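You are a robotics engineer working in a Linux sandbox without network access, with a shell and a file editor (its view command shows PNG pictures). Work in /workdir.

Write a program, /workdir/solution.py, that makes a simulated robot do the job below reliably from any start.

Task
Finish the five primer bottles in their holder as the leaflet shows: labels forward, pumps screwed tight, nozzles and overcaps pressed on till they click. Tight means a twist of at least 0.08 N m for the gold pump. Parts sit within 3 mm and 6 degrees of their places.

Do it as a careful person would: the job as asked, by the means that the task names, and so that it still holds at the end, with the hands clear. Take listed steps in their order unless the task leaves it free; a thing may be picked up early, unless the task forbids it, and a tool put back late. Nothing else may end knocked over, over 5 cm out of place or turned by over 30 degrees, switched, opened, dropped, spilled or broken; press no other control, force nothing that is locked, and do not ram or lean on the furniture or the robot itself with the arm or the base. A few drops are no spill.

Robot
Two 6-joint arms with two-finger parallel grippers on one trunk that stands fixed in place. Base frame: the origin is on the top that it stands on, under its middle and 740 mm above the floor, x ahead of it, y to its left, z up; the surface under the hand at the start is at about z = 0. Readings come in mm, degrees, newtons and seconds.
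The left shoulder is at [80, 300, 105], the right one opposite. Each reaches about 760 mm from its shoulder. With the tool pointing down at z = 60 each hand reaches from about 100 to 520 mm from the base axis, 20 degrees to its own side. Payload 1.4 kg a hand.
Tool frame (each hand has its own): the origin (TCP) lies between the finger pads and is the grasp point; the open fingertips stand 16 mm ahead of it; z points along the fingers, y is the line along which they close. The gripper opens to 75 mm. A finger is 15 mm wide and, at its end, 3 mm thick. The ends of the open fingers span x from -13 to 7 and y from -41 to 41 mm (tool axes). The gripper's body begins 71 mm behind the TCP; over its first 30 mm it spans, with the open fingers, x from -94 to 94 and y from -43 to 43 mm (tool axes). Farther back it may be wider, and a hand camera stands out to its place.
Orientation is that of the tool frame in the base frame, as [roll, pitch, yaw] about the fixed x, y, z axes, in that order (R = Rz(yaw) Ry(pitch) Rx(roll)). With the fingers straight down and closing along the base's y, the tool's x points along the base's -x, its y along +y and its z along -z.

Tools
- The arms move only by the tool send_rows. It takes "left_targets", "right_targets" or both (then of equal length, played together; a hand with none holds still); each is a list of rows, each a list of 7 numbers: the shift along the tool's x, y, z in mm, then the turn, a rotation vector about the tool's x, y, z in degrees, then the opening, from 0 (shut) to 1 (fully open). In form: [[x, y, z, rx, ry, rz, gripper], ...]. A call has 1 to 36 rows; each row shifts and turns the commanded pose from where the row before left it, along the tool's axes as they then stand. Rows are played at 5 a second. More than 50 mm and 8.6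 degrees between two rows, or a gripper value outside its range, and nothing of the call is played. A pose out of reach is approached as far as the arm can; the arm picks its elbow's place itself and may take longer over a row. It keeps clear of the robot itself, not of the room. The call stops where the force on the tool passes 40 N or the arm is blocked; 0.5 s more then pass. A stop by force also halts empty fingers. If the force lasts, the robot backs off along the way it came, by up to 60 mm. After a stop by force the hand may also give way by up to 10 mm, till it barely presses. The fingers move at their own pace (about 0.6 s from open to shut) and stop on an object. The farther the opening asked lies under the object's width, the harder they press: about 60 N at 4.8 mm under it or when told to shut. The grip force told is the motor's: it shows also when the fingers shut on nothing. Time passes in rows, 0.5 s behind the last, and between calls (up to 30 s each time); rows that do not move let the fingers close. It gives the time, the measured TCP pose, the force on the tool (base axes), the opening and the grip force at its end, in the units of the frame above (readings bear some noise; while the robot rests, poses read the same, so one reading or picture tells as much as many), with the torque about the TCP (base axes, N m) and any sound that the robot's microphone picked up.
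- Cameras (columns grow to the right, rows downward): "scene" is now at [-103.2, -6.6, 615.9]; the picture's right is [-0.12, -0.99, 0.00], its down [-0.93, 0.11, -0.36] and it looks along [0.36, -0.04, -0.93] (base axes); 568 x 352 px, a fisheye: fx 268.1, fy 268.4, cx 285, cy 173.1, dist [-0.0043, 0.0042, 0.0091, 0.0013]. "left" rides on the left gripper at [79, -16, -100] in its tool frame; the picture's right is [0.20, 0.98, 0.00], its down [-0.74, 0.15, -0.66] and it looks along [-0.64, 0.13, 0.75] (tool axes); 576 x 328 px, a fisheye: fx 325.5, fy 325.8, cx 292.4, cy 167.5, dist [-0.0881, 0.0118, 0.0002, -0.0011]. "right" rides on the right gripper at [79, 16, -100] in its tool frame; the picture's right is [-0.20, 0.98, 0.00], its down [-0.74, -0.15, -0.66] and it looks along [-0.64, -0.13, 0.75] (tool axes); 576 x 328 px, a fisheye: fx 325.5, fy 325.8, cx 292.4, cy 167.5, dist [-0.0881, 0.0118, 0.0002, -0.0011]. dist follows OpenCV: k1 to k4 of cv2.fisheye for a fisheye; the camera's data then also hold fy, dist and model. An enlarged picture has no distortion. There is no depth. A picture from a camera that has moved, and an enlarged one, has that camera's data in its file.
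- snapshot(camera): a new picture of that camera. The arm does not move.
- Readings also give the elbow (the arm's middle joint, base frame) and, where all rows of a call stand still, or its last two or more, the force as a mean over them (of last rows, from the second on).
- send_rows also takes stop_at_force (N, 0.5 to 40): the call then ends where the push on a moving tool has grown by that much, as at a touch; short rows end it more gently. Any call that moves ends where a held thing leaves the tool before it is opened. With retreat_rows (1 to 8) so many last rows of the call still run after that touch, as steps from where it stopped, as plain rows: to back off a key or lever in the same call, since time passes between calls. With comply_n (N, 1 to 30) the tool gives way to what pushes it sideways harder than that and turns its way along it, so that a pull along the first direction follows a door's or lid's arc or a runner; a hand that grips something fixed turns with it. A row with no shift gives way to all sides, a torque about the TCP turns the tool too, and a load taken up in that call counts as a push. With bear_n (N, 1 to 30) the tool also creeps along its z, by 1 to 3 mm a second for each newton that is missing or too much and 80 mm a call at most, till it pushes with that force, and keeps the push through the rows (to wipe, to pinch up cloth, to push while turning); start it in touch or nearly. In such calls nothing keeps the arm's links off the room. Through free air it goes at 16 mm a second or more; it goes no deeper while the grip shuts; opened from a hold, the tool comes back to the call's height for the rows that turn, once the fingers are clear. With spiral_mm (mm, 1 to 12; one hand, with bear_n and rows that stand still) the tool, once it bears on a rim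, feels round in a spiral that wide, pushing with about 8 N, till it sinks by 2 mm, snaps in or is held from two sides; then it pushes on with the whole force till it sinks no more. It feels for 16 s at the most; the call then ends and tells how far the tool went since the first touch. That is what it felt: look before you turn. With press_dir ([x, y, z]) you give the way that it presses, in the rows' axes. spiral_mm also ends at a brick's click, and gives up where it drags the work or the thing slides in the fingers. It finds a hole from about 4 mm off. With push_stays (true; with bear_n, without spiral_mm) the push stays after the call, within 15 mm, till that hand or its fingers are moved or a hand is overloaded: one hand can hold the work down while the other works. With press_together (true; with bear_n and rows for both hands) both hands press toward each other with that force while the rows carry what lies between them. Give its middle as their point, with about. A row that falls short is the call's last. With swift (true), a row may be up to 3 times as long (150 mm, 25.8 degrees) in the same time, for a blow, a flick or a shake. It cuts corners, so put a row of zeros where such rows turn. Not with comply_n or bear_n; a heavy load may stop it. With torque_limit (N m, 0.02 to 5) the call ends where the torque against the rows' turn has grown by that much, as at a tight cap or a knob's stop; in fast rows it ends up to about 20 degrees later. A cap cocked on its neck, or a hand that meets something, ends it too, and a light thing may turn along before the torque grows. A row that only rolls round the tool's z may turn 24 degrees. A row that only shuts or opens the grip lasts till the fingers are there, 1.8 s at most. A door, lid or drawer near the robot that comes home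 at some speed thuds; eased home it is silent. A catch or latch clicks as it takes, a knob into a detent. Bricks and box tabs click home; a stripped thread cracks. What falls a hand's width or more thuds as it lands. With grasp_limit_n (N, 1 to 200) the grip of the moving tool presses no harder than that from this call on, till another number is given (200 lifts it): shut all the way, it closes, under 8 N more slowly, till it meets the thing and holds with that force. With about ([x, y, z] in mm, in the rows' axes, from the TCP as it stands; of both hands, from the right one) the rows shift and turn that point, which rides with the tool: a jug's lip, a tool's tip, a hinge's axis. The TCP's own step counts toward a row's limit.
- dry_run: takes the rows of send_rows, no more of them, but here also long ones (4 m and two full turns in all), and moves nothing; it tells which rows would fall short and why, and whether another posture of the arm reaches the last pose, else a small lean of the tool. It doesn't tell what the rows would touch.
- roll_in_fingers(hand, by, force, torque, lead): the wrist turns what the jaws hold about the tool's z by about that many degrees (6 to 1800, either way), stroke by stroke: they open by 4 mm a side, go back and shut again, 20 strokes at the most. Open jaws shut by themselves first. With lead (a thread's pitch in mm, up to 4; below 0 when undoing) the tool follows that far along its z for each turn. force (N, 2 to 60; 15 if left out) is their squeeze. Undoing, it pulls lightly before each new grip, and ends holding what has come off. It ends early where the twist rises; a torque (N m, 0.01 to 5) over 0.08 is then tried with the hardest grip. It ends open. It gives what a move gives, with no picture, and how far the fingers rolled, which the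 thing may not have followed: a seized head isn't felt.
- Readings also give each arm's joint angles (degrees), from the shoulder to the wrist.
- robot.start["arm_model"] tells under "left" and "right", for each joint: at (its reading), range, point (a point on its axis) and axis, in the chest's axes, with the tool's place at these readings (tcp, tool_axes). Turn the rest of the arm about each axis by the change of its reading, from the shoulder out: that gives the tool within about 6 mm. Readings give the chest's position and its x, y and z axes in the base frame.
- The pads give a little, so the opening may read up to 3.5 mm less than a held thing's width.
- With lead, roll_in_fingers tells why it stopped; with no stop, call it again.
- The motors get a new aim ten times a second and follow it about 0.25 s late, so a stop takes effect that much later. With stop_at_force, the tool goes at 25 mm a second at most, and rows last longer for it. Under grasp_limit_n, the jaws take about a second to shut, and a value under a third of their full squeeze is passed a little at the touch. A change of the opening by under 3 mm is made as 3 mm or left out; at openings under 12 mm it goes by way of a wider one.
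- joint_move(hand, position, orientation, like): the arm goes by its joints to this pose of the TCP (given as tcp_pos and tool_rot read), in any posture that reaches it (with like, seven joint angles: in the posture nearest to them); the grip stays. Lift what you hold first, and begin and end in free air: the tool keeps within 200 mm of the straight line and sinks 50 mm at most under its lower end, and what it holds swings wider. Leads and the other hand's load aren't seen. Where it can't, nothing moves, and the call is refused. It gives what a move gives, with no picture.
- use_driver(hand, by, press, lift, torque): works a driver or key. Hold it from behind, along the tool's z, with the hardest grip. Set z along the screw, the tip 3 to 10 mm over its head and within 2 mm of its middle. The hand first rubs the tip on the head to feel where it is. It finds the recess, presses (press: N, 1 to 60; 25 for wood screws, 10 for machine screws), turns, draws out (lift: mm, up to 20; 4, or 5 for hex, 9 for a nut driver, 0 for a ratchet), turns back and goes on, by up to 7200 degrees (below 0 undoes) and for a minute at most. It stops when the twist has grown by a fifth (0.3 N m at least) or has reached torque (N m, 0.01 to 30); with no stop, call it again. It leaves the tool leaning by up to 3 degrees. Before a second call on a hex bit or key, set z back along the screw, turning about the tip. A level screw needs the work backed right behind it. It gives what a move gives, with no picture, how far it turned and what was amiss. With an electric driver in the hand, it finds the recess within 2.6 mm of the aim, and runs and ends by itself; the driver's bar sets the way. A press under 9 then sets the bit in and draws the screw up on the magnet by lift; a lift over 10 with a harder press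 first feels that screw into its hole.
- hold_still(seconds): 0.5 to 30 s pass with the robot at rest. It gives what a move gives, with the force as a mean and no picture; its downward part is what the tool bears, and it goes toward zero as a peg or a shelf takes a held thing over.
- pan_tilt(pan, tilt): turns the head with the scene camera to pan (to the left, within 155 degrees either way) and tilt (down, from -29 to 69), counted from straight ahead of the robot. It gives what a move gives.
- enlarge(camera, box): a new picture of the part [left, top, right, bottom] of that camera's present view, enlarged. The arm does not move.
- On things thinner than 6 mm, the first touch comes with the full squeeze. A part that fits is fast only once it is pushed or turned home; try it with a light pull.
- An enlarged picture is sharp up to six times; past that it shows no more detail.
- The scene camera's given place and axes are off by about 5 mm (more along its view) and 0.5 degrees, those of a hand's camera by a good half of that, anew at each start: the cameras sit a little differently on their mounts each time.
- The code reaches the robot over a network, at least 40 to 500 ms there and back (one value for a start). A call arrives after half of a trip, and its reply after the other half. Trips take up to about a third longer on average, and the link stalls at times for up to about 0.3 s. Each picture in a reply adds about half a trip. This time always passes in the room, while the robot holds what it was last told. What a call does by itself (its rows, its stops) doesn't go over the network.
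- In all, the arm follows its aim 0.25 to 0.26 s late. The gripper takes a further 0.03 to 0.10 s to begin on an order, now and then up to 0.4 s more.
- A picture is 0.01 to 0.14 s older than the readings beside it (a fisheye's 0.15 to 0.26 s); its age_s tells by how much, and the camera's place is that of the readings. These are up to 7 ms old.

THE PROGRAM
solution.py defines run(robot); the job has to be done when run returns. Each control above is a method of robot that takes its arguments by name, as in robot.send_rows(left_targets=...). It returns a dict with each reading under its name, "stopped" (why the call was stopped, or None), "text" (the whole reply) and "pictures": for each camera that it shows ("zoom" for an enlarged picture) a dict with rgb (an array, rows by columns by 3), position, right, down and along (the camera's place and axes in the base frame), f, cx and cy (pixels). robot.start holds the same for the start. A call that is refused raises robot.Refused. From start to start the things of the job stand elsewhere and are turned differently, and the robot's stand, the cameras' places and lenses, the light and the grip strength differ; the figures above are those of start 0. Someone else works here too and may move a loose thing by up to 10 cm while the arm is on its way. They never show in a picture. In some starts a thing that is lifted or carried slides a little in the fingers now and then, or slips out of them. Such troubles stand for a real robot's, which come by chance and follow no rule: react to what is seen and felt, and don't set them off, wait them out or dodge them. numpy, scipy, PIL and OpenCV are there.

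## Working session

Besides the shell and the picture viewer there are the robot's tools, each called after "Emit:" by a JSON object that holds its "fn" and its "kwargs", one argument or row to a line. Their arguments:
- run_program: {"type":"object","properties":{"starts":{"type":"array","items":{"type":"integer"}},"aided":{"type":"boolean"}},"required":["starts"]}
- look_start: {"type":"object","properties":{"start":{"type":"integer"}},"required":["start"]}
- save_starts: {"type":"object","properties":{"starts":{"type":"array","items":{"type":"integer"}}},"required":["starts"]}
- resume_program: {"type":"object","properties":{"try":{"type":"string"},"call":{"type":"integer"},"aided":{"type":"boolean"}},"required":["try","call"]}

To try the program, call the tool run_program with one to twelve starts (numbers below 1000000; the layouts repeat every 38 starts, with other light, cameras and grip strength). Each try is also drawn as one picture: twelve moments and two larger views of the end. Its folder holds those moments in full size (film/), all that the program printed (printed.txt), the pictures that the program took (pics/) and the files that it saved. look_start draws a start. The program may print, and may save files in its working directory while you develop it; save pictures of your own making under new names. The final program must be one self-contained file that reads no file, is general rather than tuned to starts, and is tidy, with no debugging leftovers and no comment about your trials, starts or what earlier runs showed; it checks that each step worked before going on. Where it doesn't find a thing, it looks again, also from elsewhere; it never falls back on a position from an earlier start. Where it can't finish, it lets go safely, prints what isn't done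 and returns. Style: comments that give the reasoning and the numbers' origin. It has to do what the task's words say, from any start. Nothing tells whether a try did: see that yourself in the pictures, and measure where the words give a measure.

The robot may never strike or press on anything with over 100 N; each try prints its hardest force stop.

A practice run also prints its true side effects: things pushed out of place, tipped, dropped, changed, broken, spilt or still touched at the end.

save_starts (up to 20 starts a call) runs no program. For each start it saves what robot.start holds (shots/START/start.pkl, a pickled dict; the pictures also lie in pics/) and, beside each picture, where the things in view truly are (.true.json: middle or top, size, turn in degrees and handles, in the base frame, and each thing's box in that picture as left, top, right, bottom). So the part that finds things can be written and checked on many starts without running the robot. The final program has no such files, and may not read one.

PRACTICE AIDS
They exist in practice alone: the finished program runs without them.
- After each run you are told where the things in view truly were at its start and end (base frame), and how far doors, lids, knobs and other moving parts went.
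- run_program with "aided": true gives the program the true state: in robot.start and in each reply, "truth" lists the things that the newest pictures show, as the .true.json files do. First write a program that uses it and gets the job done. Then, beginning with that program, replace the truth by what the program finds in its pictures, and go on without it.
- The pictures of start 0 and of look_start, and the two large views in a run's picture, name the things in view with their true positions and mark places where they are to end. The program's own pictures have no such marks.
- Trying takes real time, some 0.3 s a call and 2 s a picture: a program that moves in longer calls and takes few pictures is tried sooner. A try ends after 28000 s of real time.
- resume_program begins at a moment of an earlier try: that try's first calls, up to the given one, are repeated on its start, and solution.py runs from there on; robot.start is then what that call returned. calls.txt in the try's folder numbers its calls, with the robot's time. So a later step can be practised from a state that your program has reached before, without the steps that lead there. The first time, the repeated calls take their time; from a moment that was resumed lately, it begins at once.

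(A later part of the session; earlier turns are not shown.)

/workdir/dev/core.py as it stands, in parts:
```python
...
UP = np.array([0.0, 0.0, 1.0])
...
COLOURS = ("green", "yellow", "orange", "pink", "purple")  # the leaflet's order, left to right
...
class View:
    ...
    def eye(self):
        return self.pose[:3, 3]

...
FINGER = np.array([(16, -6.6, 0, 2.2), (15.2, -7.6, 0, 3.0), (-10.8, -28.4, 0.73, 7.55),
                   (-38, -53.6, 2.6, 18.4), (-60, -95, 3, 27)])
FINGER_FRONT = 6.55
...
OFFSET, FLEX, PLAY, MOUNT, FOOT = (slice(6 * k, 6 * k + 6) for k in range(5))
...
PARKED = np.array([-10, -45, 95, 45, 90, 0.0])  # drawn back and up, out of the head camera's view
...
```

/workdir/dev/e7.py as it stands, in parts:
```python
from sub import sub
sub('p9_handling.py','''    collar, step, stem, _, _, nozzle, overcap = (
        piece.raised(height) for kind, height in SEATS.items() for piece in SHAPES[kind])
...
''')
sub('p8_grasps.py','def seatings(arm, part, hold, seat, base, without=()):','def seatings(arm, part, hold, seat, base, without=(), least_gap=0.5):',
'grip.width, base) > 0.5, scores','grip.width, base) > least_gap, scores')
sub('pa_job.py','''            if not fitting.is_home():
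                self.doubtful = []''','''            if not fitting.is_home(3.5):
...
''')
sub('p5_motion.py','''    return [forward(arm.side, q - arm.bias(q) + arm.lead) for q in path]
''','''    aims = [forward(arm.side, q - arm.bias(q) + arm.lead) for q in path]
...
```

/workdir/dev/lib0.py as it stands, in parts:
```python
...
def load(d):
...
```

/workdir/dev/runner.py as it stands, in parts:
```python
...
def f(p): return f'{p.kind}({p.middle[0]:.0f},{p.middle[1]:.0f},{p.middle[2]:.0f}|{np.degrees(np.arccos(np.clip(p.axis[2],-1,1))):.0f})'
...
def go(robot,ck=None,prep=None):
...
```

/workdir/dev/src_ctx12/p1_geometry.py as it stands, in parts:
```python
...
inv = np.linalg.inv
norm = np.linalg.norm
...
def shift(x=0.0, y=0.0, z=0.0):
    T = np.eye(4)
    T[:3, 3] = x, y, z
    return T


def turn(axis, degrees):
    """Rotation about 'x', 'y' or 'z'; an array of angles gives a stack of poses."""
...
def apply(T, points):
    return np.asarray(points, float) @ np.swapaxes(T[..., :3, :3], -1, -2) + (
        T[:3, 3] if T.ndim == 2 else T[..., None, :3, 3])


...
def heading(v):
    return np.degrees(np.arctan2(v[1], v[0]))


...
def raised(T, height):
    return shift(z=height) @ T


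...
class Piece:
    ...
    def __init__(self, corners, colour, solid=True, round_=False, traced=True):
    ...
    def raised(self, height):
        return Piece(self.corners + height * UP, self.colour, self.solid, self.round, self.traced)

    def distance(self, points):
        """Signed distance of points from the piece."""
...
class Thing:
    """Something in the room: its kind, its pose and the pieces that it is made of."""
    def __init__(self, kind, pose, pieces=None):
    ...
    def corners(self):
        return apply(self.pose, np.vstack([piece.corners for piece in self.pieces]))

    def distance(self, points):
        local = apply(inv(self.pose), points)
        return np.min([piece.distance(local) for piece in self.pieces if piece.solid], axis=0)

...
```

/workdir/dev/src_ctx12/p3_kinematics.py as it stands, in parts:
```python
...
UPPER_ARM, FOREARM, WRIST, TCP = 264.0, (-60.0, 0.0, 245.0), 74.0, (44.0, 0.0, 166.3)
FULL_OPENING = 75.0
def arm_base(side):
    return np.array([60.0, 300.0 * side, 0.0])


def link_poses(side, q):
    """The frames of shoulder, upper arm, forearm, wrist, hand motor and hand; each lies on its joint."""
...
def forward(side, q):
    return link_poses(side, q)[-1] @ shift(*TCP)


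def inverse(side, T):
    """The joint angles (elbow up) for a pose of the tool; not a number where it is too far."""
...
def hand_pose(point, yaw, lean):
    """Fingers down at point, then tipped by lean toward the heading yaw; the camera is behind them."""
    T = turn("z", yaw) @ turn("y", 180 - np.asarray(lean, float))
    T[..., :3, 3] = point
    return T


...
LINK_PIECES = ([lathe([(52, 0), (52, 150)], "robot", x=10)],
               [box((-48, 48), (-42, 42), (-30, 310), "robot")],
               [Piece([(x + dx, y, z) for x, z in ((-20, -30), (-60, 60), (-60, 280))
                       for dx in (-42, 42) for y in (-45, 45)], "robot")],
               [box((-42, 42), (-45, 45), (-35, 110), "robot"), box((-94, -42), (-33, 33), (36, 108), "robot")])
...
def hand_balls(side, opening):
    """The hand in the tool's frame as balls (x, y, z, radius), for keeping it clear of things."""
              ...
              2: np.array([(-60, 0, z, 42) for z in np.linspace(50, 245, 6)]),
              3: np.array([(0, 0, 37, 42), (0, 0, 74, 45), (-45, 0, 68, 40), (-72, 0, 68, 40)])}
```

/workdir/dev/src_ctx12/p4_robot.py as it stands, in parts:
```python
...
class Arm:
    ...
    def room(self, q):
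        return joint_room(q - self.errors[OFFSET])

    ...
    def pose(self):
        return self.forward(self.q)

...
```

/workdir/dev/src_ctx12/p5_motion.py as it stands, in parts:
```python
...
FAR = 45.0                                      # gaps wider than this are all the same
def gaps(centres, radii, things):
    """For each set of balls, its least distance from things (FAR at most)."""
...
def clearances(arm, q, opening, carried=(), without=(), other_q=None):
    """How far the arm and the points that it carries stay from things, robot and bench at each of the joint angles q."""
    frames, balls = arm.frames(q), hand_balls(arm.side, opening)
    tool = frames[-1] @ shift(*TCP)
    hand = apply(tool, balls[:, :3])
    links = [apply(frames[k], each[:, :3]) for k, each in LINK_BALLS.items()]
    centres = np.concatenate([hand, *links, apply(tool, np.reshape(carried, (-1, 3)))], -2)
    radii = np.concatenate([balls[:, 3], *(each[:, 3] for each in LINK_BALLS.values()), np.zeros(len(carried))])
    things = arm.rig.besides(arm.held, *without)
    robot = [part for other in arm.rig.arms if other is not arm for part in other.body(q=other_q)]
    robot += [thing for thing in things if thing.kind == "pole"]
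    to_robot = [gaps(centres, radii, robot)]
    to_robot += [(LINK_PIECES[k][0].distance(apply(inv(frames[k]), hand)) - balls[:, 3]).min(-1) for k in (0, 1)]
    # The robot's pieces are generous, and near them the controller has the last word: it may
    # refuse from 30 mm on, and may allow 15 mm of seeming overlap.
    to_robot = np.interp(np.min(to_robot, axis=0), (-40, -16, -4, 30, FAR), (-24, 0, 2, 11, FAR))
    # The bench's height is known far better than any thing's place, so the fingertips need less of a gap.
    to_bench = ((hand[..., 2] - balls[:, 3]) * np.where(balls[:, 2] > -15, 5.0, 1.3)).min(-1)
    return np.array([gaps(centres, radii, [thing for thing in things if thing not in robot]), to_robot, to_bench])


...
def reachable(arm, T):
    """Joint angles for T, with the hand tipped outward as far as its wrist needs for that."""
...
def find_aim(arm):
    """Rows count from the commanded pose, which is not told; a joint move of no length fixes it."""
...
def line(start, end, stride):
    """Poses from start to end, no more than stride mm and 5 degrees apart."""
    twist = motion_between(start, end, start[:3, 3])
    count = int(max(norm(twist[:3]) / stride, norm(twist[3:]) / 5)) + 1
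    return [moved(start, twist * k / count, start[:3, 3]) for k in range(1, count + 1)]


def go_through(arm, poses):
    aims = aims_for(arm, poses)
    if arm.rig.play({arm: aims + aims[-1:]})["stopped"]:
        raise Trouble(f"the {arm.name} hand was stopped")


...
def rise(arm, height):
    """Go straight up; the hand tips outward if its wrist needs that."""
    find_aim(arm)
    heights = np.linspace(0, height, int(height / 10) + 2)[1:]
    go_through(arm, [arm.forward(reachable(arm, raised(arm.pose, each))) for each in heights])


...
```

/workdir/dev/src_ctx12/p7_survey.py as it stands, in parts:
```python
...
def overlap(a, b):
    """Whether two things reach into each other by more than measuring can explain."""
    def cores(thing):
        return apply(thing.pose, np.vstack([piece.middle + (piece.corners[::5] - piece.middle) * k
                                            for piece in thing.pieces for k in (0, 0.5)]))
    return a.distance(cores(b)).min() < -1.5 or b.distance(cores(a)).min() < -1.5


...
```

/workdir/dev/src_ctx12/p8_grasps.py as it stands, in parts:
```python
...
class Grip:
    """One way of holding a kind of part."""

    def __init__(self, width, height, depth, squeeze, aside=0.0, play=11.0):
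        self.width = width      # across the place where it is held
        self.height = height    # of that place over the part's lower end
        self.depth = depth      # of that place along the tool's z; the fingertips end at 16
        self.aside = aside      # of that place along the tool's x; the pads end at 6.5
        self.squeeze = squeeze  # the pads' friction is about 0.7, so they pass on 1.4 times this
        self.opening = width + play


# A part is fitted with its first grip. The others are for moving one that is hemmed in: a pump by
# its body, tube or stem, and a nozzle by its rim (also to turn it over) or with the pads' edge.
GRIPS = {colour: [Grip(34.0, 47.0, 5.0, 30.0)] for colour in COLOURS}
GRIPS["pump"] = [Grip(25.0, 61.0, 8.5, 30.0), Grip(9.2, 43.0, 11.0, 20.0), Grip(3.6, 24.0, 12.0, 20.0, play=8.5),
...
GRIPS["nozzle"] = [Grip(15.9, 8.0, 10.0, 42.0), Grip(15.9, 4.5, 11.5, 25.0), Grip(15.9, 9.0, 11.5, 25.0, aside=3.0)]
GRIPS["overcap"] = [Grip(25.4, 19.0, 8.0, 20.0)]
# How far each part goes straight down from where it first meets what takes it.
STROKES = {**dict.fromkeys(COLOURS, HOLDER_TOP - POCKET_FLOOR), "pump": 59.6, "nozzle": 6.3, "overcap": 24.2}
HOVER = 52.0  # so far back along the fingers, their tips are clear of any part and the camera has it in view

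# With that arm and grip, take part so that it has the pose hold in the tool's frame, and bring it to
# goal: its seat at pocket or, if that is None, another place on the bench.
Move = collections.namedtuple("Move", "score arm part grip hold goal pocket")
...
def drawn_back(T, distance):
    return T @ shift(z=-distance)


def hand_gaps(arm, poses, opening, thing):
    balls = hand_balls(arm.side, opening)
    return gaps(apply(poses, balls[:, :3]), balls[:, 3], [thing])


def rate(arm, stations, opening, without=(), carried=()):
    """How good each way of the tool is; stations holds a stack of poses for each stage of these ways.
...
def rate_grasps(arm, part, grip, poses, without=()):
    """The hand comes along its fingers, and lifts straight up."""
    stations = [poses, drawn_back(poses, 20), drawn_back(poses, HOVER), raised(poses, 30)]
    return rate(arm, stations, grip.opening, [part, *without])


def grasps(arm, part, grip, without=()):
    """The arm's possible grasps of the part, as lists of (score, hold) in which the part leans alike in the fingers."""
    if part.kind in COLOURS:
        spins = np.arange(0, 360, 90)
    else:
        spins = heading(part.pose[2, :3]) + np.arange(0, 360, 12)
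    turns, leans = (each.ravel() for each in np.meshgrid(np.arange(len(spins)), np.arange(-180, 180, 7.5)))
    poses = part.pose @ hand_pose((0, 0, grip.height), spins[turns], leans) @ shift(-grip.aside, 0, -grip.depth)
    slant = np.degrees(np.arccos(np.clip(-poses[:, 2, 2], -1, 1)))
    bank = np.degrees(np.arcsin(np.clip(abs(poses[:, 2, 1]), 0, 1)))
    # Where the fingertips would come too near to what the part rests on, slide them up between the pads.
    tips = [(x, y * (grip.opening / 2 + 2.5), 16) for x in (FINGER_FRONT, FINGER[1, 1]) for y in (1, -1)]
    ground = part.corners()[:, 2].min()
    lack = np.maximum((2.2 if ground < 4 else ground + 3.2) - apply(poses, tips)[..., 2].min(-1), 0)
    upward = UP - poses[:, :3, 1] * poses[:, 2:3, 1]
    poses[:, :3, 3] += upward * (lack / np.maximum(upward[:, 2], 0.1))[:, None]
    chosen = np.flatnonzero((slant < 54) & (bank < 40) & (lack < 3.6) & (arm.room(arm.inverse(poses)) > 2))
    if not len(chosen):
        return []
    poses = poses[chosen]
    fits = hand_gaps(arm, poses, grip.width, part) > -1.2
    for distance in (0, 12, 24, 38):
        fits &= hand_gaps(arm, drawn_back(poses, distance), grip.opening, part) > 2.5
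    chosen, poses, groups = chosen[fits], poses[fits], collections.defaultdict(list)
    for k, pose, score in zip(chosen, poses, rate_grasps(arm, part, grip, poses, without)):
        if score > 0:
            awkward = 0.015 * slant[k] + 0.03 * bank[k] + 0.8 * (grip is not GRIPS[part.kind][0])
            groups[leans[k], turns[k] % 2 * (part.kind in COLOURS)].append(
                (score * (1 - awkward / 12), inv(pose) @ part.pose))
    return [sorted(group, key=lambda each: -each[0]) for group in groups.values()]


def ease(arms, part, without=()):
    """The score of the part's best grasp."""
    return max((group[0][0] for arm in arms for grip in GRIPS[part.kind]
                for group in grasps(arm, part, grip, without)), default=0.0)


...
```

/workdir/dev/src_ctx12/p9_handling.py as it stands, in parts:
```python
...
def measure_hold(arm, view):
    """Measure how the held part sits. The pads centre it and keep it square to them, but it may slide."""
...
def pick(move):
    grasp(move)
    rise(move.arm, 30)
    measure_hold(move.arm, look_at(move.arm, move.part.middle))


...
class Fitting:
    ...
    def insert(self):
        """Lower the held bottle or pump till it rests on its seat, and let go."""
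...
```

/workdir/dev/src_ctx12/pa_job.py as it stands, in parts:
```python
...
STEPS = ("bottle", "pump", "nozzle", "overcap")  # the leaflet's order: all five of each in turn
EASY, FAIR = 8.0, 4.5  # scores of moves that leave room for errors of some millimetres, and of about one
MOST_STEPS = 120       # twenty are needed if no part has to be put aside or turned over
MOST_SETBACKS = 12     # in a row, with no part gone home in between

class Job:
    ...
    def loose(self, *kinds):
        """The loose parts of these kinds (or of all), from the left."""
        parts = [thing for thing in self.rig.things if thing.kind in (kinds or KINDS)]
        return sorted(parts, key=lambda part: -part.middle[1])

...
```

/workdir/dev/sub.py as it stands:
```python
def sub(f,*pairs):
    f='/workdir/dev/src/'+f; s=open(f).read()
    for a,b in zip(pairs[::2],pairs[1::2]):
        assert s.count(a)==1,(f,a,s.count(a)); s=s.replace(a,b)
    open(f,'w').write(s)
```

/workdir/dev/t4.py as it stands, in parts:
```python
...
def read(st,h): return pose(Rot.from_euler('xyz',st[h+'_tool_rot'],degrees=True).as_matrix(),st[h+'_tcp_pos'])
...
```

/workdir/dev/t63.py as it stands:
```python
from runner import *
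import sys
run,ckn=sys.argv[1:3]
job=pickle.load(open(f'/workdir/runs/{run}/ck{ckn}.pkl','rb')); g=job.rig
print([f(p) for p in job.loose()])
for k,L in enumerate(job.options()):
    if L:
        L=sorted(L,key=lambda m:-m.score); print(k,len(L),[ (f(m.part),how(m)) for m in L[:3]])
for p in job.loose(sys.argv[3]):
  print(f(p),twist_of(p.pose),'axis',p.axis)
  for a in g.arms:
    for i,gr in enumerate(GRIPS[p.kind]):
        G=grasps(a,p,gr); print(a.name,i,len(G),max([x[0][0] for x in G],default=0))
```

View /workdir/pics/a.png

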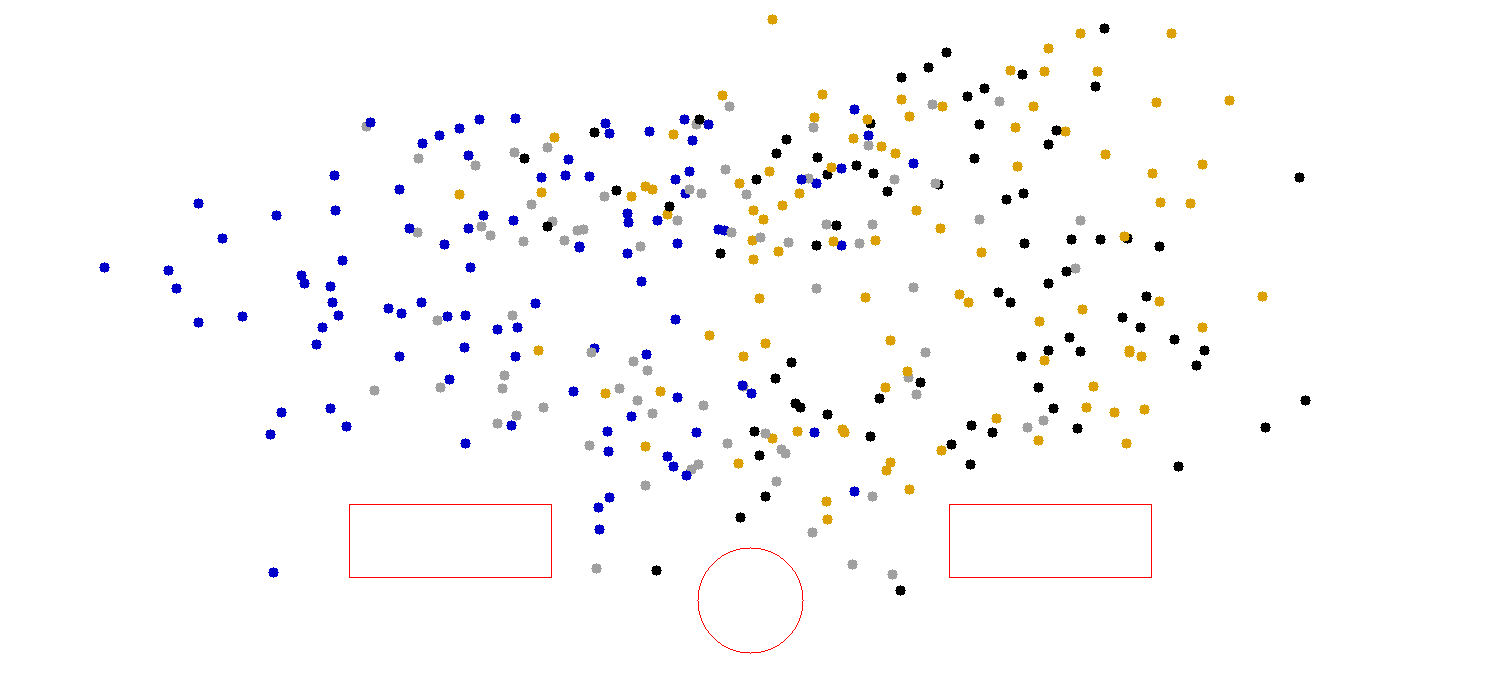

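```bash
cd /workdir/dev; cat > e1.py <<'EOF'
from sub import sub
sub('p3_kinematics.py', '''              3: np.array([(0, 0, 37, 42), (0, 0, 74, 45), (-45, 0, 68, 40), (-72, 0, 68, 40)])}''',
'''              3: np.array([(0, 0, 37, 42), (0, 0, 74, 45), (-45, 0, 68, 40), (-72, 0, 68, 40)])}

# What the controller keeps the left hand out of, fitted to the answers of dry_run to within 5 mm, as
# capsules (ends, radius): foot and head pole in the base frame, then the shoulder and the upper arm in theirs.
KEEP_OUT = ([((62, 227, 44), (62, 373, 44), 31), ((22, 7, 17), (-175, -13, 587), 15), ((-3, 2, 76), (17, -5, 28), 29)],
            [((17, 0, 102), (-5, 5, 124), 43)], [((-14, 15, 20), (16, 4, 267), 41)])


def controller_gap(q):
    """The room that the controller sees round either hand at these readings. It takes the fingers as wide open, and stout."""
    frames, balls = link_poses(1, q), hand_balls(1, FULL_OPENING)
    tool, radii, least = frames[-1] @ shift(*TCP), balls[:, 3] + 9 * (balls[:, 2] > -60), np.inf
    for frame, capsules in zip((np.eye(4), *frames), KEEP_OUT):
        for start, end, radius in capsules:
            way, points = np.subtract(end, start), apply(inv(frame) @ tool, balls[:, :3]) - start
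            nearest = np.clip(points @ way / (way @ way), 0, 1)[..., None] * way
            least = np.minimum(least, (norm(points - nearest, axis=-1) - radii).min(-1) - radius)
    return least''')
sub('p5_motion.py', '''    to_robot = [gaps(centres, radii, robot)]
    to_robot += [(LINK_PIECES[k][0].distance(apply(inv(frames[k]), hand)) - balls[:, 3]).min(-1) for k in (0, 1)]
    # The robot's pieces are generous, and near them the controller has the last word: it may
    # refuse from 30 mm on, and may allow 15 mm of seeming overlap.
    to_robot = np.interp(np.min(to_robot, axis=0), (-40, -16, -4, 30, FAR), (-24, 0, 2, 11, FAR))
''','''    # The robot's pieces are generous, and the controller's gap has its own margin; dry_run has the last word.
    to_robot = np.minimum(np.interp(gaps(centres, radii, robot), (-40, -16, -4, 30, FAR), (-24, 0, 2, 11, FAR)),
                          np.interp(controller_gap(q - arm.errors[OFFSET]), (-30, -6, 0, 14, FAR), (-24, 0, 3, 11, FAR)))
''')
sub('p8_grasps.py', '''    def __init__(self, width, height, depth, squeeze, aside=0.0, play=11.0):''','''    def __init__(self, width, height, depth, squeeze, aside=0.0, play=11.0, sweep=0.0):''',
'''        self.squeeze = squeeze  # the pads' friction is about 0.7, so they pass on 1.4 times this
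        self.opening = width + play
''','''        self.sweep = sweep      # how far along the tool's y it lies at first; one finger sweeps it to the middle
        self.squeeze = squeeze  # the pads' friction is about 0.7, so they pass on 1.4 times this
        self.opening = width + play + 2 * abs(sweep)
''',
'''GRIPS["overcap"] = [Grip(25.4, 19.0, 8.0, 20.0)]
''','''GRIPS["overcap"] = [Grip(25.4, 19.0, 8.0, 20.0)]
# Right at an arm's foot only one finger of the wide open hand gets past a part. A bottle would tip.
for sign in (1, -1):
    GRIPS["pump"].append(Grip(25.0, 61.0, 8.5, 20.0, sweep=19.0 * sign))
    GRIPS["nozzle"].append(Grip(15.9, 8.0, 10.0, 25.0, sweep=24.0 * sign))
    GRIPS["overcap"].append(Grip(25.4, 16.0, 6.0, 20.0, sweep=19.0 * sign))
''',
'''def hand_gaps(arm, poses, opening, thing):''','''def lifted(arm, T):
    """30 mm higher; next to the arm's foot also outward, or the hand would come up against the upper arm."""
    out = (T[..., :3, 3] - arm_base(arm.side)) * (1, 1, 0)
    reach = norm(out, axis=-1, keepdims=True)
    T = raised(T, 30)
    T[..., :3, 3] += out / reach * np.interp(reach, (110, 160), (20, 0))
    return T


def hand_gaps(arm, poses, opening, thing):''',
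'''    """The hand comes along its fingers, and lifts straight up."""
    stations = [poses, drawn_back(poses, 20), drawn_back(poses, HOVER), raised(poses, 30)]
    return rate(arm, stations, grip.opening, [part, *without])
''','''    """The hand comes along its fingers, and lifts; a sweep needs room for the shutting fingers, too."""
    stations = [poses, drawn_back(poses, 20), drawn_back(poses, HOVER), lifted(arm, poses)]
    scores = [rate(arm, stations, grip.opening, [part, *without])]
    scores += [rate(arm, [poses], opening, [part, *without]) for opening in np.arange(grip.width, grip.opening, 12) if grip.sweep]
    return np.min(scores, axis=0)
''',
'''@ shift(-grip.aside, 0, -grip.depth)''','''@ shift(-grip.aside, -grip.sweep, -grip.depth)''',
'''(slant < 54) & (bank < 40) & (lack < 3.6) & (arm.room(arm.inverse(poses)) > 2))''','''(slant < 54) & (bank < (3 if grip.sweep else 50)) & (lack < 3.6)
                            & (arm.room(arm.inverse(poses)) > 2))''',
'''    fits = hand_gaps(arm, poses, grip.width, part) > -1.2''','''    fits = hand_gaps(arm, poses @ shift(y=grip.sweep), grip.width, part) > -1.2''',
'''+ 0.8 * (grip is not GRIPS[part.kind][0])''','''+ 0.8 * (grip is not GRIPS[part.kind][0]) + 0.15 * abs(grip.sweep)''')
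EOF
python e1.py; grep -n "def raised" -A6 src/p1_geometry.py; python build.py; cat > t77.py <<'EOF'
from runner import *
import sys
job=pickle.load(open(f'/workdir/runs/046_start17/ck1016.pkl','rb')); g=job.rig
g.things=[t for t in g.things if t.kind in('foot','pole')]
kind=sys.argv[1]; R=[float(x) for x in sys.argv[2:]]
arm=g.arms[0]; t0=time.time()
for r in R:
    out=[]
    for a in range(-135,136,15):
        p=np.array([60+r*np.cos(np.radians(a)),300+r*np.sin(np.radians(a))])
        res=[]
        for yaw in (range(0,360,45) if kind=='pump' else (0,30,60) if kind=='pink' else (0,)):
            T=shift(*p,0)@turn('z',yaw)
            if kind=='pump': T=T@shift(z=12.5)@turn('y',90)@shift(z=-43)
            part=Thing(kind,T)
            if min(t.distance(apply(part.pose,part.skin)).min() for t in g.things)<1: continue
            s=[max([x[0][0] for ar in g.arms for x in grasps(ar,part,gr)],default=0) for gr in GRIPS[kind]]
            res.append((max(s),int(np.argmax(s))))
        if res: out.append(f'{a}:'+'/'.join('%.0f(%d)'%x for x in res))
    print(r,' '.join(out),flush=True)
print(time.time()-t0)
EOF
python t77.py nozzle 88 100 115 130; python t77.py overcap 92 105 120;  python t77.py pink 98 115 130; python t63.py 046_start17 1016 nozzle | cut -c1-250; python t63.py 046_start2 670 pump | cut -c1-250
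```

```text
70:def raised(T, height):
71-    return shift(z=height) @ T
72-
73-
74-def aligned(T, direction, pivot):
75-    """T turned the shortest way about pivot till its z axis has that direction."""
76-    axis = np.cross(T[:3, 2], direction)
--
98:    def raised(self, height):
99-        return Piece(self.corners + height * UP, self.colour, self.solid, self.round, self.traced)
100-
101-    def distance(self, points):
102-        """Signed distance of points from the piece."""
103-        d = abs(points - self.middle)
104-        if self.round:
88.0 -135:7(4) -45:11(0) -30:11(0) -15:11(0) 0:10(0) 15:7(3) 30:6(3) 45:6(4) 135:6(3)
100.0 -135:9(2) -120:8(2) -60:9(2) -45:11(0) -30:11(0) -15:11(0) 0:11(0) 15:11(0) 30:7(2) 45:7(4) 60:4(2) 120:7(2) 135:9(0)
115.0 -135:11(0) -120:11(0) -105:2(0) -90:5(2) -75:6(2) -60:11(0) -45:11(0) -30:11(0) -15:11(0) 0:11(0) 15:11(0) 30:11(0) 45:11(0) 60:10(0) 75:6(2) 90:7(2) 105:5(2) 120:11(0) 135:11(0)
130.0 -135:11(0) -120:11(0) -105:8(0) -90:11(0) -75:11(0) -60:11(0) -45:11(0) -30:11(0) -15:11(0) 0:11(0) 15:11(0) 30:11(0) 45:11(0) 60:11(0) 75:11(0) 90:11(0) 105:11(0) 120:11(0) 135:11(0)
30.592440605163574
92.0 -135:8(2) -45:11(0) -30:11(0) -15:11(0) 0:11(0) 15:9(0) 30:6(1) 45:6(2) 135:8(0)
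105.0 -135:11(0) -120:8(0) -60:8(0) -45:11(0) -30:11(0) -15:11(0) 0:11(0) 15:11(0) 30:10(0) 45:8(2) 60:6(0) 120:8(0) 135:9(0)
120.0 -135:12(0) -120:12(0) -105:4(0) -90:6(0) -75:10(0) -60:12(0) -45:12(0) -30:12(0) -15:12(0) 0:11(0) 15:12(0) 30:11(0) 45:11(0) 60:10(0) 75:9(0) 90:8(0) 105:9(0) 120:12(0) 135:11(0)
17.936283826828003
98.0 -135:7(0)/3(0)/7(0) -45:10(0)/7(0)/6(0) -30:11(0)/7(0)/7(0) -15:4(0)/10(0)/4(0) 0:0(0)/10(0)/7(0) 15:0(0)/2(0)/8(0) 30:0(0)/0(0)/3(0) 45:0(0)/0(0)/0(0) 135:7(0)/2(0)/6(0)
115.0 -135:11(0)/8(0)/11(0) -120:11(0)/6(0) -60:11(0)/11(0) -45:11(0)/10(0)/10(0) -30:11(0)/10(0)/8(0) -15:9(0)/11(0)/8(0) 0:4(0)/11(0)/11(0) 15:7(0)/7(0)/11(0) 30:7(0)/4(0)/11(0) 45:7(0)/2(0)/6(0) 60:4(0)/4(0) 120:11(0)/11(0) 135:11(0)/6(0)/8(0)
130.0 -135:12(0)/11(0)/11(0) -120:11(0)/11(0)/11(0) -105:11(0)/11(0)/11(0) -90:5(0)/11(0)/11(0) -75:11(0)/11(0)/11(0) -60:11(0)/11(0)/11(0) -45:11(0)/11(0)/11(0) -30:11(0)/11(0)/9(0) -15:11(0)/11(0)/11(0) 0:9(0)/11(0)/11(0) 15:11(0)/11(0)/11(0) 30:11(0)/8(0)/11(0) 45:11(0)/6(0)/11(0) 60:10(0)/9(0)/8(0) 75:11(0)/5(0)/8(0) 90:9(0)/11(0)/5(0) 105:11(0)/11(0)/11(0) 120:11(0)/10(0)/12(0) 135:11(0)/11(0)/11(0)
2.4642813205718994
['nozzle(106,379,7|0)', 'overcap(443,229,15|0)', 'overcap(376,135,15|0)', 'overcap(30,96,15|0)', 'overcap(194,-49,15|0)', 'overcap(409,-135,15|0)']
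3 73 [('nozzle(106,379,7|0)', 'l slant15 bank0 w16 s1.0'), ('nozzle(106,379,7|0)', 'l slant15 bank0 w16 s1.0'), ('nozzle(106,379,7|0)', 'l slant15 bank0 w16 s1.0')]
nozzle(106,379,7|0) [105.6 379.1  -0.   -0.    0.    0.6] axis [0. 0. 1.]
left 0 0 0
left 1 0 0
left 2 0 0
left 3 0 0
left 4 3 0.28662026851685446
right 0 0 0
right 1 0 0
right 2 0 0
right 3 0 0
right 4 0 0
['nozzle(357,-41,7|0)', 'nozzle(473,-67,7|0)', 'nozzle(419,-147,7|0)', 'nozzle(205,-168,7|0)', 'overcap(415,-191,15|0)', 'overcap(502,-220,15|0)', 'pump(157,-291,12|90)', 'overcap(511,-349,15|0)', 'nozzle(118,-389,7|0)', 'overcap(130,-432,15|0)', 'ov
3 65 [('pump(157,-291,12|90)', 'r slant37 bank36 w5 s1.3'), ('pump(157,-291,12|90)', 'r slant37 bank36 w5 s1.3'), ('pump(157,-291,12|90)', 'r slant37 bank36 w5 s1.3')]
pump(157,-291,12|90) [ 122.  -315.6   12.5  -27.4   87.    27.4] axis [ 0.8  0.6 -0. ]
left 0 0 0
left 1 0 0
left 2 0 0
left 3 0 0
left 4 1 0.5624358045829795
left 5 0 0
left 6 0 0
right 0 0 0
right 1 0 0
right 2 0 0
right 3 0 0
right 4 1 0.6826443884369401
right 5 0 0
right 6 0 0
```

```bash
cd /workdir/dev; cat > t78.py <<'EOF'
from runner import *
import sys
run,ckn,kind=sys.argv[1:4]
job=pickle.load(open(f'/workdir/runs/{run}/ck{ckn}.pkl','rb')); g=job.rig
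part=job.loose(kind)[0]; print(f(part))
for arm in g.arms:
  for gi,grip in enumerate(GRIPS[kind]):
    spins = heading(part.pose[2, :3]) + np.arange(0, 360, 4)
    turns, leans = (each.ravel() for each in np.meshgrid(np.arange(len(spins)), np.arange(-180, 180, 2.5)))
    poses = part.pose @ hand_pose((0, 0, grip.height), spins[turns], leans) @ shift(-grip.aside, -grip.sweep, -grip.depth)
    slant = np.degrees(np.arccos(np.clip(-poses[:, 2, 2], -1, 1)))
    bank = np.degrees(np.arcsin(np.clip(abs(poses[:, 2, 1]), 0, 1)))
    tips = [(x, y * (grip.opening / 2 + 2.5), 16) for x in (FINGER_FRONT, FINGER[1, 1]) for y in (1, -1)]
    lack = np.maximum(2.2 - apply(poses, tips)[..., 2].min(-1), 0)
    upward = UP - poses[:, :3, 1] * poses[:, 2:3, 1]
    poses[:, :3, 3] += upward * (lack / np.maximum(upward[:, 2], 0.1))[:, None]
    q=arm.inverse(poses); room=arm.room(q)
    ok=(slant<60)&(bank<(3 if grip.sweep else 55))&(lack<3.6)&(room>2)
    if not ok.any(): continue
    idx=np.flatnonzero(ok); P=poses[idx]
    fit=np.min([hand_gaps(arm, drawn_back(P, d), grip.opening, part) for d in (0,12,24,38)],0)
    s=np.where(fit>2.5,rate_grasps(arm,part,grip,P),-50)
    for k in np.argsort(-s)[:1]:
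        i=idx[k]; Q=arm.inverse(np.array([P[k],drawn_back(P[k],HOVER),lifted(arm,P[k])]))
        if s[k]>-3: print(arm.name,gi,'s %.1f slant %.0f bank %.0f lack %.1f'%(s[k],slant[i],bank[i],lack[i]),'room',arm.room(Q).round(),'gaps',clearances(arm,Q,grip.opening,(),[part],PARKED).round().tolist(),'ctrl',controller_gap(Q-arm.errors[OFFSET]).round())
EOF
python t78.py 046_start17 1016 nozzle; python t78.py 046_start2 670 pump
```

```text
nozzle(106,379,7|0)
left 0 s 0.2 slant 18 bank 0 lack 2.2 room [27. 15. 21.] gaps [[2.0, 44.0, 24.0], [1.0, 4.0, 5.0], [12.0, 96.0, 71.0]] ctrl [-4.  2.  3.]
left 1 s -2.6 slant 10 bank 0 lack 3.5 room [26. 15. 22.] gaps [[0.0, 45.0, 24.0], [-2.0, 3.0, 8.0], [11.0, 104.0, 76.0]] ctrl [-8. -1.  8.]
left 2 s 0.9 slant 20 bank 0 lack 1.1 room [28. 15. 21.] gaps [[3.0, 39.0, 25.0], [2.0, 6.0, 5.0], [12.0, 93.0, 69.0]] ctrl [-3.  5.  4.]
left 4 s 1.6 slant 15 bank 0 lack 2.0 room [28. 17. 23.] gaps [[2.0, 45.0, 24.0], [2.0, 7.0, 4.0], [12.0, 99.0, 73.0]] ctrl [-1.  6.  3.]
pump(157,-291,12|90)
left 0 s -1.1 slant 21 bank 12 lack 3.2 room [10. 12.  5.] gaps [[1.0, 20.0, 10.0], [0.0, 20.0, 7.0], [13.0, 93.0, 69.0]] ctrl [194. 185. 185.]
left 2 s -0.5 slant 59 bank 48 lack 0.9 room [48. 47. 48.] gaps [[7.0, 5.0, 8.0], [0.0, 9.0, 0.0], [4.0, 39.0, 43.0]] ctrl [147. 118. 154.]
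left 3 s -0.7 slant 55 bank 52 lack 0.5 room [11. 11. 11.] gaps [[10.0, 24.0, 23.0], [0.0, 3.0, 0.0], [1.0, 40.0, 40.0]] ctrl [157. 129. 168.]
left 4 s 4.1 slant 49 bank 48 lack 0.4 room [14. 14. 14.] gaps [[6.0, 29.0, 21.0], [4.0, 35.0, 4.0], [12.0, 63.0, 58.0]] ctrl [164. 133. 167.]
right 0 s -1.9 slant 23 bank 12 lack 3.4 room [26. 14. 19.] gaps [[-1.0, 18.0, 3.0], [0.0, 10.0, 6.0], [13.0, 90.0, 67.0]] ctrl [-5. 11.  5.]
right 2 s 1.3 slant 50 bank 48 lack 0.0 room [15.  3.  7.] gaps [[8.0, 13.0, 11.0], [3.0, 8.0, 13.0], [13.0, 68.0, 63.0]] ctrl [-1.  8. 16.]
right 3 s 1.8 slant 53 bank 48 lack 0.6 room [20.  8. 13.] gaps [[10.0, 23.0, 15.0], [4.0, 3.0, 5.0], [3.0, 44.0, 42.0]] ctrl [1. 0. 4.]
right 4 s 7.1 slant 38 bank 36 lack 0.0 room [27. 14. 20.] gaps [[8.0, 24.0, 11.0], [7.0, 45.0, 16.0], [13.0, 79.0, 64.0]] ctrl [ 7. 45. 19.]
```

```bash
cd /workdir/dev; cat > e2.py <<'EOF'
import re
p='src/p8_grasps.py'; s=open(p).read()
a=s.index('def grasps(arm, part, grip, without=()):'); b=s.index('def ease(')
s=s[:a]+'''def rated_grasps(arm, part, grip, angles, without):
    """Of the grasps with these angles (round the part's axis, and from it), those that fit: (score, hold, angles)."""
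    poses = part.pose @ hand_pose((0, 0, grip.height), *angles.T) @ shift(-grip.aside, -grip.sweep, -grip.depth)
    slant = np.degrees(np.arccos(np.clip(-poses[:, 2, 2], -1, 1)))
    bank = np.degrees(np.arcsin(np.clip(abs(poses[:, 2, 1]), 0, 1)))
    # Where the fingertips would come too near to what the part rests on, slide them up between the pads.
    tips = [(x, y * (grip.opening / 2 + 2.5), 16) for x in (FINGER_FRONT, FINGER[1, 1]) for y in (1, -1)]
    ground = part.corners()[:, 2].min()
    lack = np.maximum((2.2 if ground < 4 else ground + 3.2) - apply(poses, tips)[..., 2].min(-1), 0)
    upward = UP - poses[:, :3, 1] * poses[:, 2:3, 1]
    poses[:, :3, 3] += upward * (lack / np.maximum(upward[:, 2], 0.1))[:, None]
    chosen = np.flatnonzero((slant < 54) & (bank < (3 if grip.sweep else 44)) & (lack < 3.6))
    chosen = chosen[arm.room(arm.inverse(poses[chosen])) > 2]
    if not len(chosen):
        return []
    fits = hand_gaps(arm, poses[chosen] @ shift(y=grip.sweep), grip.width, part) > -1.2
    for distance in (0, 12, 24, 38):
        fits &= hand_gaps(arm, drawn_back(poses[chosen], distance), grip.opening, part) > 2.5
    chosen = chosen[fits]
    awkward = 0.015 * slant + 0.03 * bank + 0.8 * (grip is not GRIPS[part.kind][0]) + 0.15 * abs(grip.sweep)
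    scores = rate_grasps(arm, part, grip, poses[chosen], without) * (1 - awkward[chosen] / 12)
    return sorted(zip(scores, inv(poses[chosen]) @ part.pose, angles[chosen]), key=lambda each: -each[0])


def grasps(arm, part, grip, without=()):
    """The arm's possible grasps of the part, as lists of (score, hold) in which the part leans alike in the fingers."""
    square = part.kind in COLOURS
    spins = np.arange(0, 360, 90) if square else heading(part.pose[2, :3]) + np.arange(0, 360, 12)
    found = rated_grasps(arm, part, grip, np.array(list(itertools.product(spins, np.arange(-180, 180, 7.5)))), without)
    if found and -4 < found[0][0] < FAIR:  # in a tight place a few degrees matter
        steps = list(itertools.product((0,) if square else (-4, -2, 0, 2, 4, 6), (-2.5, 0, 2.5)))
        found = rated_grasps(arm, part, grip, np.vstack([angles + steps for *_, angles in found[:8]]), without) + found[8:]
    groups = collections.defaultdict(list)
    for score, hold, (spin, lean) in sorted(found, key=lambda each: -each[0]):
        if score > 0:
            groups[lean, spin % 180 * square].append((score, hold))
    return list(groups.values())


'''+s[b:]
open(p,'w').write(s)
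from sub import sub
sub('p8_grasps.py','''GRIPS = {colour: [Grip(34.0, 47.0, 5.0, 30.0)] for colour in COLOURS}''','''GRIPS = {colour: [Grip(34.0, 47.0, 5.0, 30.0), Grip(34.0, 20.0, 8.0, 30.0)] for colour in COLOURS}''',
'''# Right at an arm's foot only one finger of the wide open hand gets past a part. A bottle would tip.
for sign in (1, -1):
''','''# Right at an arm's foot only one finger of the wide open hand gets past a part; low down, so that it does not tip.
for sign in (1, -1):
    for colour in COLOURS:
        GRIPS[colour].append(Grip(34.0, 16.0, 6.0, 20.0, sweep=15.0 * sign))
''',
'''Grip(15.9, 8.0, 10.0, 25.0, sweep=24.0 * sign)''','''Grip(15.9, 8.5, 10.5, 25.0, aside=2.0, sweep=24.0 * sign)''',
'''# A part is fitted with its first grip. The others are for moving one that is hemmed in: a pump by
# its body, tube or stem, and a nozzle by its rim (also to turn it over) or with the pads' edge.''','''# A part is fitted with its first grip. The others are for moving one that is hemmed in: a bottle low down,
# a pump by its body, tube or stem, and a nozzle by its rim (also to turn it over) or with the pads' edge.''',
'''HOVER = 52.0  #''','''EASY, FAIR = 8.0, 4.5  # scores (see rate) that leave room for errors of some millimetres, and of about one
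HOVER = 52.0  #''')
sub('pa_job.py','''EASY, FAIR = 8.0, 4.5  # scores of moves that leave room for errors of some millimetres, and of about one
MOST_STEPS = 120       # twenty are needed if no part has to be put aside or turned over
MOST_SETBACKS = 12     # in a row''','''MOST_STEPS = 120    # twenty are needed if no part has to be put aside or turned over
MOST_SETBACKS = 12  # in a row''')
sub('p9_handling.py','''    rise(move.arm, 30)
    measure_hold(''','''    find_aim(move.arm)
    go_through(move.arm, line(move.arm.pose, move.arm.forward(reachable(move.arm, lifted(move.arm, move.arm.pose))), 10.0))
    measure_hold(''')
EOF
python e2.py; python build.py; python t77.py nozzle 88 100 115; python t77.py overcap 92 105;  python t77.py pink 98 115; python t77.py pump 100; python t63.py 046_start17 1016 nozzle | cut -c1-250 | grep -v ' 0 0$'; python t63.py 046_start2 670 pump | cut -c1-250| grep -v ' 0 0$'
```

```text
88.0 -135:7(4) -45:11(0) -30:11(0) -15:11(0) 0:10(0) 15:7(3) 30:6(3) 45:7(4) 135:7(0)
100.0 -135:9(2) -120:8(2) -60:9(2) -45:11(0) -30:11(0) -15:11(0) 0:11(0) 15:11(0) 30:7(2) 45:7(4) 60:5(2) 120:7(2) 135:9(0)
115.0 -135:11(0) -120:11(0) -105:3(3) -90:5(2) -75:6(2) -60:11(0) -45:11(0) -30:11(0) -15:11(0) 0:11(0) 15:11(0) 30:11(0) 45:11(0) 60:10(0) 75:6(2) 90:7(2) 105:5(2) 120:11(0) 135:11(0)
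28.801535844802856
92.0 -135:8(2) -45:11(0) -30:11(0) -15:11(0) 0:11(0) 15:9(0) 30:6(1) 45:6(2) 135:8(0)
105.0 -135:11(0) -120:8(0) -60:8(0) -45:11(0) -30:11(0) -15:11(0) 0:11(0) 15:11(0) 30:10(0) 45:8(2) 60:6(0) 120:8(0) 135:9(0)
14.294280052185059
98.0 -135:8(3)/8(1)/7(0) -45:10(1)/7(2)/9(1) -30:11(0)/10(1)/7(0) -15:8(2)/10(1)/8(1) 0:4(2)/10(0)/10(1) 15:2(2)/7(2)/8(2) 30:2(3)/3(1)/8(2) 45:4(3)/1(3)/5(3) 135:8(2)/6(1)/6(0)
115.0 -135:11(0)/10(1)/11(0) -120:11(0)/6(1) -60:11(0)/11(0) -45:11(0)/10(0)/10(1) -30:11(0)/10(0)/8(1) -15:10(1)/11(0)/10(1) 0:8(1)/11(0)/11(0) 15:8(2)/10(1)/11(0) 30:7(0)/8(1)/11(0) 45:8(3)/7(1)/10(1) 60:8(1)/7(3) 120:11(0)/11(0) 135:11(0)/10(1)/8(3)
11.811387777328491
100.0 -135:10(3)/10(3)/9(4)/11(0)/11(0)/11(0)/10(3) -120:10(3)/9(4)/11(4)/10(4)/7(4) -60:11(0)/6(4)/10(3)/10(4)/10(4) -45:12(0)/9(4)/10(3)/10(3)/11(3)/10(3)/9(4)/10(0) -30:11(0)/11(0)/10(3)/10(3)/11(3)/11(3)/9(0)/10(4) -15:11(0)/11(0)/9(3)/10(3)/10(3)/11(3)/9(4)/10(4) 0:10(0)/11(0)/9(3)/10(3)/10(3)/11(0)/9(4)/10(0) 15:10(4)/11(0)/9(4)/10(3)/10(3)/11(3)/9(3)/10(0) 30:10(4)/10(0)/6(4)/10(3)/10(3)/10(3)/6(3)/10(4) 45:11(0)/10(0)/9(4)/10(3)/10(3)/10(3)/10(3)/9(4) 60:10(0)/10(4)/10(4)/11(3)/6(4) 120:10(4)/10(4)/11(0)/3(0)/10(3) 135:10(3)/11(0)/10(0)/11(0)/6(0)/11(3)/10(3)
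47.23292422294617
['nozzle(106,379,7|0)', 'overcap(443,229,15|0)', 'overcap(376,135,15|0)', 'overcap(30,96,15|0)', 'overcap(194,-49,15|0)', 'overcap(409,-135,15|0)']
3 1835 [('nozzle(106,379,7|0)', 'l slant18 bank0 w16 s2.4'), ('nozzle(106,379,7|0)', 'l slant18 bank0 w16 s2.4'), ('nozzle(106,379,7|0)', 'l slant18 bank0 w16 s2.4')]
nozzle(106,379,7|0) [105.6 379.1  -0.   -0.    0.    0.6] axis [0. 0. 1.]
left 0 3 0.33183247530065646
left 2 5 1.0822129252074286
left 4 12 2.2708936684202303
['nozzle(357,-41,7|0)', 'nozzle(473,-67,7|0)', 'nozzle(419,-147,7|0)', 'nozzle(205,-168,7|0)', 'overcap(415,-191,15|0)', 'overcap(502,-220,15|0)', 'pump(157,-291,12|90)', 'overcap(511,-349,15|0)', 'nozzle(118,-389,7|0)', 'overcap(130,-432,15|0)', 'ov
3 285 [('pump(157,-291,12|90)', 'r slant39 bank38 w5 s3.6'), ('pump(157,-291,12|90)', 'r slant39 bank38 w5 s3.6'), ('pump(157,-291,12|90)', 'r slant39 bank38 w5 s3.6')]
pump(157,-291,12|90) [ 122.  -315.6   12.5  -27.4   87.    27.4] axis [ 0.8  0.6 -0. ]
right 3 1 0.5059484725281947
right 4 2 4.11676510300346
```

```bash
cd /workdir; cat > solution.py <<'EOF'
import sys; sys.path.insert(0,'/workdir/dev')
from runner import *
def prep(job):
    job.setbacks=9; core.MOST_STEPS=4
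def run(robot):
    cks=['/workdir/runs/046_start17/ck1016.pkl','/workdir/runs/046_start2/ck670.pkl']
    ck=min(cks,key=lambda c:abs(pickle.load(open(c,'rb')).rig.readings['clock']-robot.start['clock']))
    go(robot,ck=ck,prep=prep)
EOF
grep -n "checkpoint 1016" -A4 runs/046_start17/log.txt | cut -c1-200; grep -n "checkpoint 670" -A4 runs/046_start2/log.txt | cut -c1-200
```

```text
376:checkpoint 1016
377-!! [1016 1566s 1524r] no nozzle can be taken | stopped=None 1.64 times; it has an f, cx and cy of its own
378-  File "core.py", line 2570, in step raise Trouble(f"no {STEPS[min(self.counts)]} can be taken")
379-
380-checkpoint 1021
215:checkpoint 670
216-!! [670 1098s 999r] no pump can be taken | stopped=None 
217-  File "core.py", line 2570, in step raise Trouble(f"no {STEPS[min(self.counts)]} can be taken")
218-
219-checkpoint 675
```

Emit:
{"fn": "resume_program", "kwargs": {
  "try": "046_start17",
  "call": 1016
}}

```text
start 17: the program ran to its end; ended at 1760 s after 144 calls; force stops 0; side effects: none; picture: runs/048_start17/film.png
truly, at the start (base frame, mm): green primer bottle middle [333.0, 646.0, 38.0], turned -136.0 degrees; yellow primer bottle middle [372.0, 341.0, 38.0], turned -54.0 degrees; orange primer bottle middle [188.0, 469.0, 38.0], turned 70.0 degrees; pink primer bottle middle [312.0, 574.0, 38.0], turned -37.0 degrees; purple primer bottle middle [390.0, 415.0, 38.0], turned 90.0 degrees; gold pump middle [390.0, -3.0, 12.0], turned 62.0 degrees; round overcap middle [409.0, -137.0, 15.0], turned 94.0 degrees; gold pump middle [483.0, -64.0, 13.0], turned 177.0 degrees; round overcap middle [30.0, 94.0, 15.0], turned -89.0 degrees; gold pump middle [207.0, 145.0, 12.0], turned 90.0 degrees; white nozzle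 middle [374.0, 269.0, 7.0], turned -161.0 degrees; round overcap middle [442.0, 226.0, 15.0], turned 41.0 degrees; gold pump middle [209.0, 90.0, 12.0], turned 168.0 degrees; white nozzle middle [435.0, 275.0, 7.0], turned -156.0 degrees; round overcap middle [193.0, -50.0, 15.0], turned 19.0 degrees; gold pump middle [481.0, -117.0, 12.0], turned 23.0 degrees
truly, at the end (base frame, mm): green primer bottle middle [301.0, 419.0, 44.0], turned -90.0 degrees; yellow primer bottle middle [301.0, 360.0, 44.0], turned -90.0 degrees; orange primer bottle middle [301.0, 300.0, 44.0], turned -88.0 degrees; pink primer bottle middle [301.0, 239.0, 44.0], turned 90.0 degrees; purple primer bottle middle [302.0, 180.0, 44.0], turned -90.0 degrees; gold pump middle [302.0, 180.0, 60.0], turned -149.0 degrees; white nozzle middle [302.0, 180.0, 103.0], turned -124.0 degrees; round overcap middle [409.0, -137.0, 15.0], turned 94.0 degrees; gold pump middle [301.0, 300.0, 60.0], turned 171.0 degrees; round overcap middle [30.0, 94.0, 15.0], turned -89.0 degrees; white nozzle middle [301.0, 239.0, 103.0], turned 80.0 degrees; round overcap middle [301.0, 419.0, 101.0], turned 43.0 degrees; gold pump middle [301.0, 360.0, 60.0], turned -141.0 degrees; white nozzle middle [301.0, 300.0, 103.0], turned -177.0 degrees; round overcap middle [191.0, -47.0, 15.0], turned 22.0 degrees; gold pump middle [301.0, 239.0, 60.0], turned -136.0 degrees
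Looking again, as the left hand was stopped.
Not done: the yellow bottle has no overcap; the orange bottle has no overcap; the pink bottle has no overcap; the purple bottle has no overcap.
```

```bash
cd /workdir; cut -c1-330 runs/048_start17/log.txt | head -50
```

```text
checkpoint 1016
== [1018 1585s 24r] nozzle(106,379,7|0) l slant18 bank0 w16 s2.4 -> nozzle(330,-30,7|0) [3, 2, 3, 3, 3]
  [3] measure nozzle score 1.00 seen 0.97 moved [-1.2 -0.3 -0.  -0.1 -0.   0.2]
  lags 1 1
!! [1022 1588s 27r] the left hand was stopped | stopped=out of reach left hand out of reach, approached as far as the arm can: row 1 (row 1: the arm would meet the robot's body; short by 3.0 mm and 0.0 degrees)
  File "core.py", line 2616, in step pick(move) ~~~~^^^^^^
  File "core.py", line 2067, in pick grasp(move) ~~~~~^^^^^^
  File "core.py", line 2043, in grasp steer(arm, T, 0.8) ~~~~~^^^^^^^^^^^^^
  File "core.py", line 1115, in steer go_through(arm, line(arm.pose, goal, 8.0)) ~~~~~~~~~~^^^^^^^^^^^^^^^^^^^^^^^^^^^^^^^^
  File "core.py", line 1097, in go_through raise Trouble(f"the {arm.name} hand was stopped")

checkpoint 1029
stock [1048 1620s 69r] ['nozzle(106,380,7|0)0.83', 'overcap(442,229,15|0)1.00', 'overcap(376,135,15|0)0.94', 'overcap(30,95,15|0)0.85', 'overcap(194,-49,15|0)0.85', 'overcap(409,-135,15|0)0.90']
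== [1053 1638s 94r] nozzle(106,380,7|0) l slant22 bank0 w16 s1.0 -> nozzle(150,-120,7|0) [3, 2, 3, 3, 3]
  [38] measure nozzle score 1.00 seen 1.00 moved [-1.4 -1.4 -0.  -0.1 -0.   0.7]
  lags 1 2 1 1 1
  [44] gripped width 14.7 force 22.0
  [46] hold nozzle score 0.89 seen 0.64 moved [-0.9 -0.1  0.3 -0.4 -1.6 -0.8]
  [49] hold nozzle score 1.00 seen 0.65 moved [-0.2  0.1 -0.3  0.1  1.2  0.2]
  lags 1 1 2 2 3
checkpoint 1073
== [1075 1675s 135r] nozzle(150,-121,7|0) l slant15 bank0 w16 s11.3 -> 1 [3, 2, 3, 3, 3]
  [60] measure nozzle score 0.94 seen 1.00 moved [-2.1 -1.8 -0.2 -0.  -0.  -2. ]
  lags 2 2 4 4 3 2 1 1 1
  [70] gripped width 14.4 force 36.0
  [72] hold nozzle score 1.00 seen 0.48 moved [-0.3  0.1 -0.2  0.  -0.3 -0.1]
  [75] hold nozzle score 0.98 seen 0.46 moved [-0.1  0.   0.1  0.  -0.3 -0. ]
  [75] measure stack score 0.95 seen 0.44 moved [-0.2  0.1 -0.8 -0.1 -0.1  0.8]
  lags 2 2 2 1 1 1
  [1098] push aim 4 left 5.9 force 3.0 
  [1099] push aim 4 left 4.7 force 5.7 
  [1100] push aim 6 left 3.8 force 8.3 
  [1101] push aim 4 left 2.2 force 8.8 
  [1102] push aim 6 left 1.4 force 12.3 
  [1103] push aim 10 left -2.5 force 13.8 SNAP
  [91] measure stack score 0.98 seen 0.36 moved [ 0.1 -0.2  0.  -0.  -0.  -1. ]
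  [91] measure nozzle score 1.00 seen 1.00 moved [ 0.1 -0.2 -0.1  0.1 -0.7 -0.2]
  [91] seated [-0.2 -0.1 -0.1 -0.7  0.3 -0.2]
checkpoint 1107
== [1109 1713s 182r] overcap(442,229,15|0) l slant15 bank0 w25 s11.6 -> 0 [3, 3, 3, 3, 3]
  [94] measure overcap score 0.96 seen 1.00 moved [-0.7 -0.9 -0.1 -0.1 -0.  -1. ]
  lags 1 1 1 0 1 2 5 4
  [103] gripped width 24.6 force 16.8
  [105] hold overcap score 1.00 seen 0.68 moved [-1.5  0.   0.8 -0.1 -0.2  0.2]
  [108] hold overcap score 0.99 seen 0.66 moved [-0.6  0.1  0.9 -0.1  0.2  0.1]
  [108] measure stack score 0.92 seen 0.39 moved [-1.5 -0.9  0.3 -0.   0.  -0.2]
  lags 1 1 1 1 1 2 1
  [1132] push aim 4 left 5.4 force 0.5 
  [1133] push aim 8 left 0.4 force 0.4 
  [1134] push aim 3 left -1.2 force 5.4 
```

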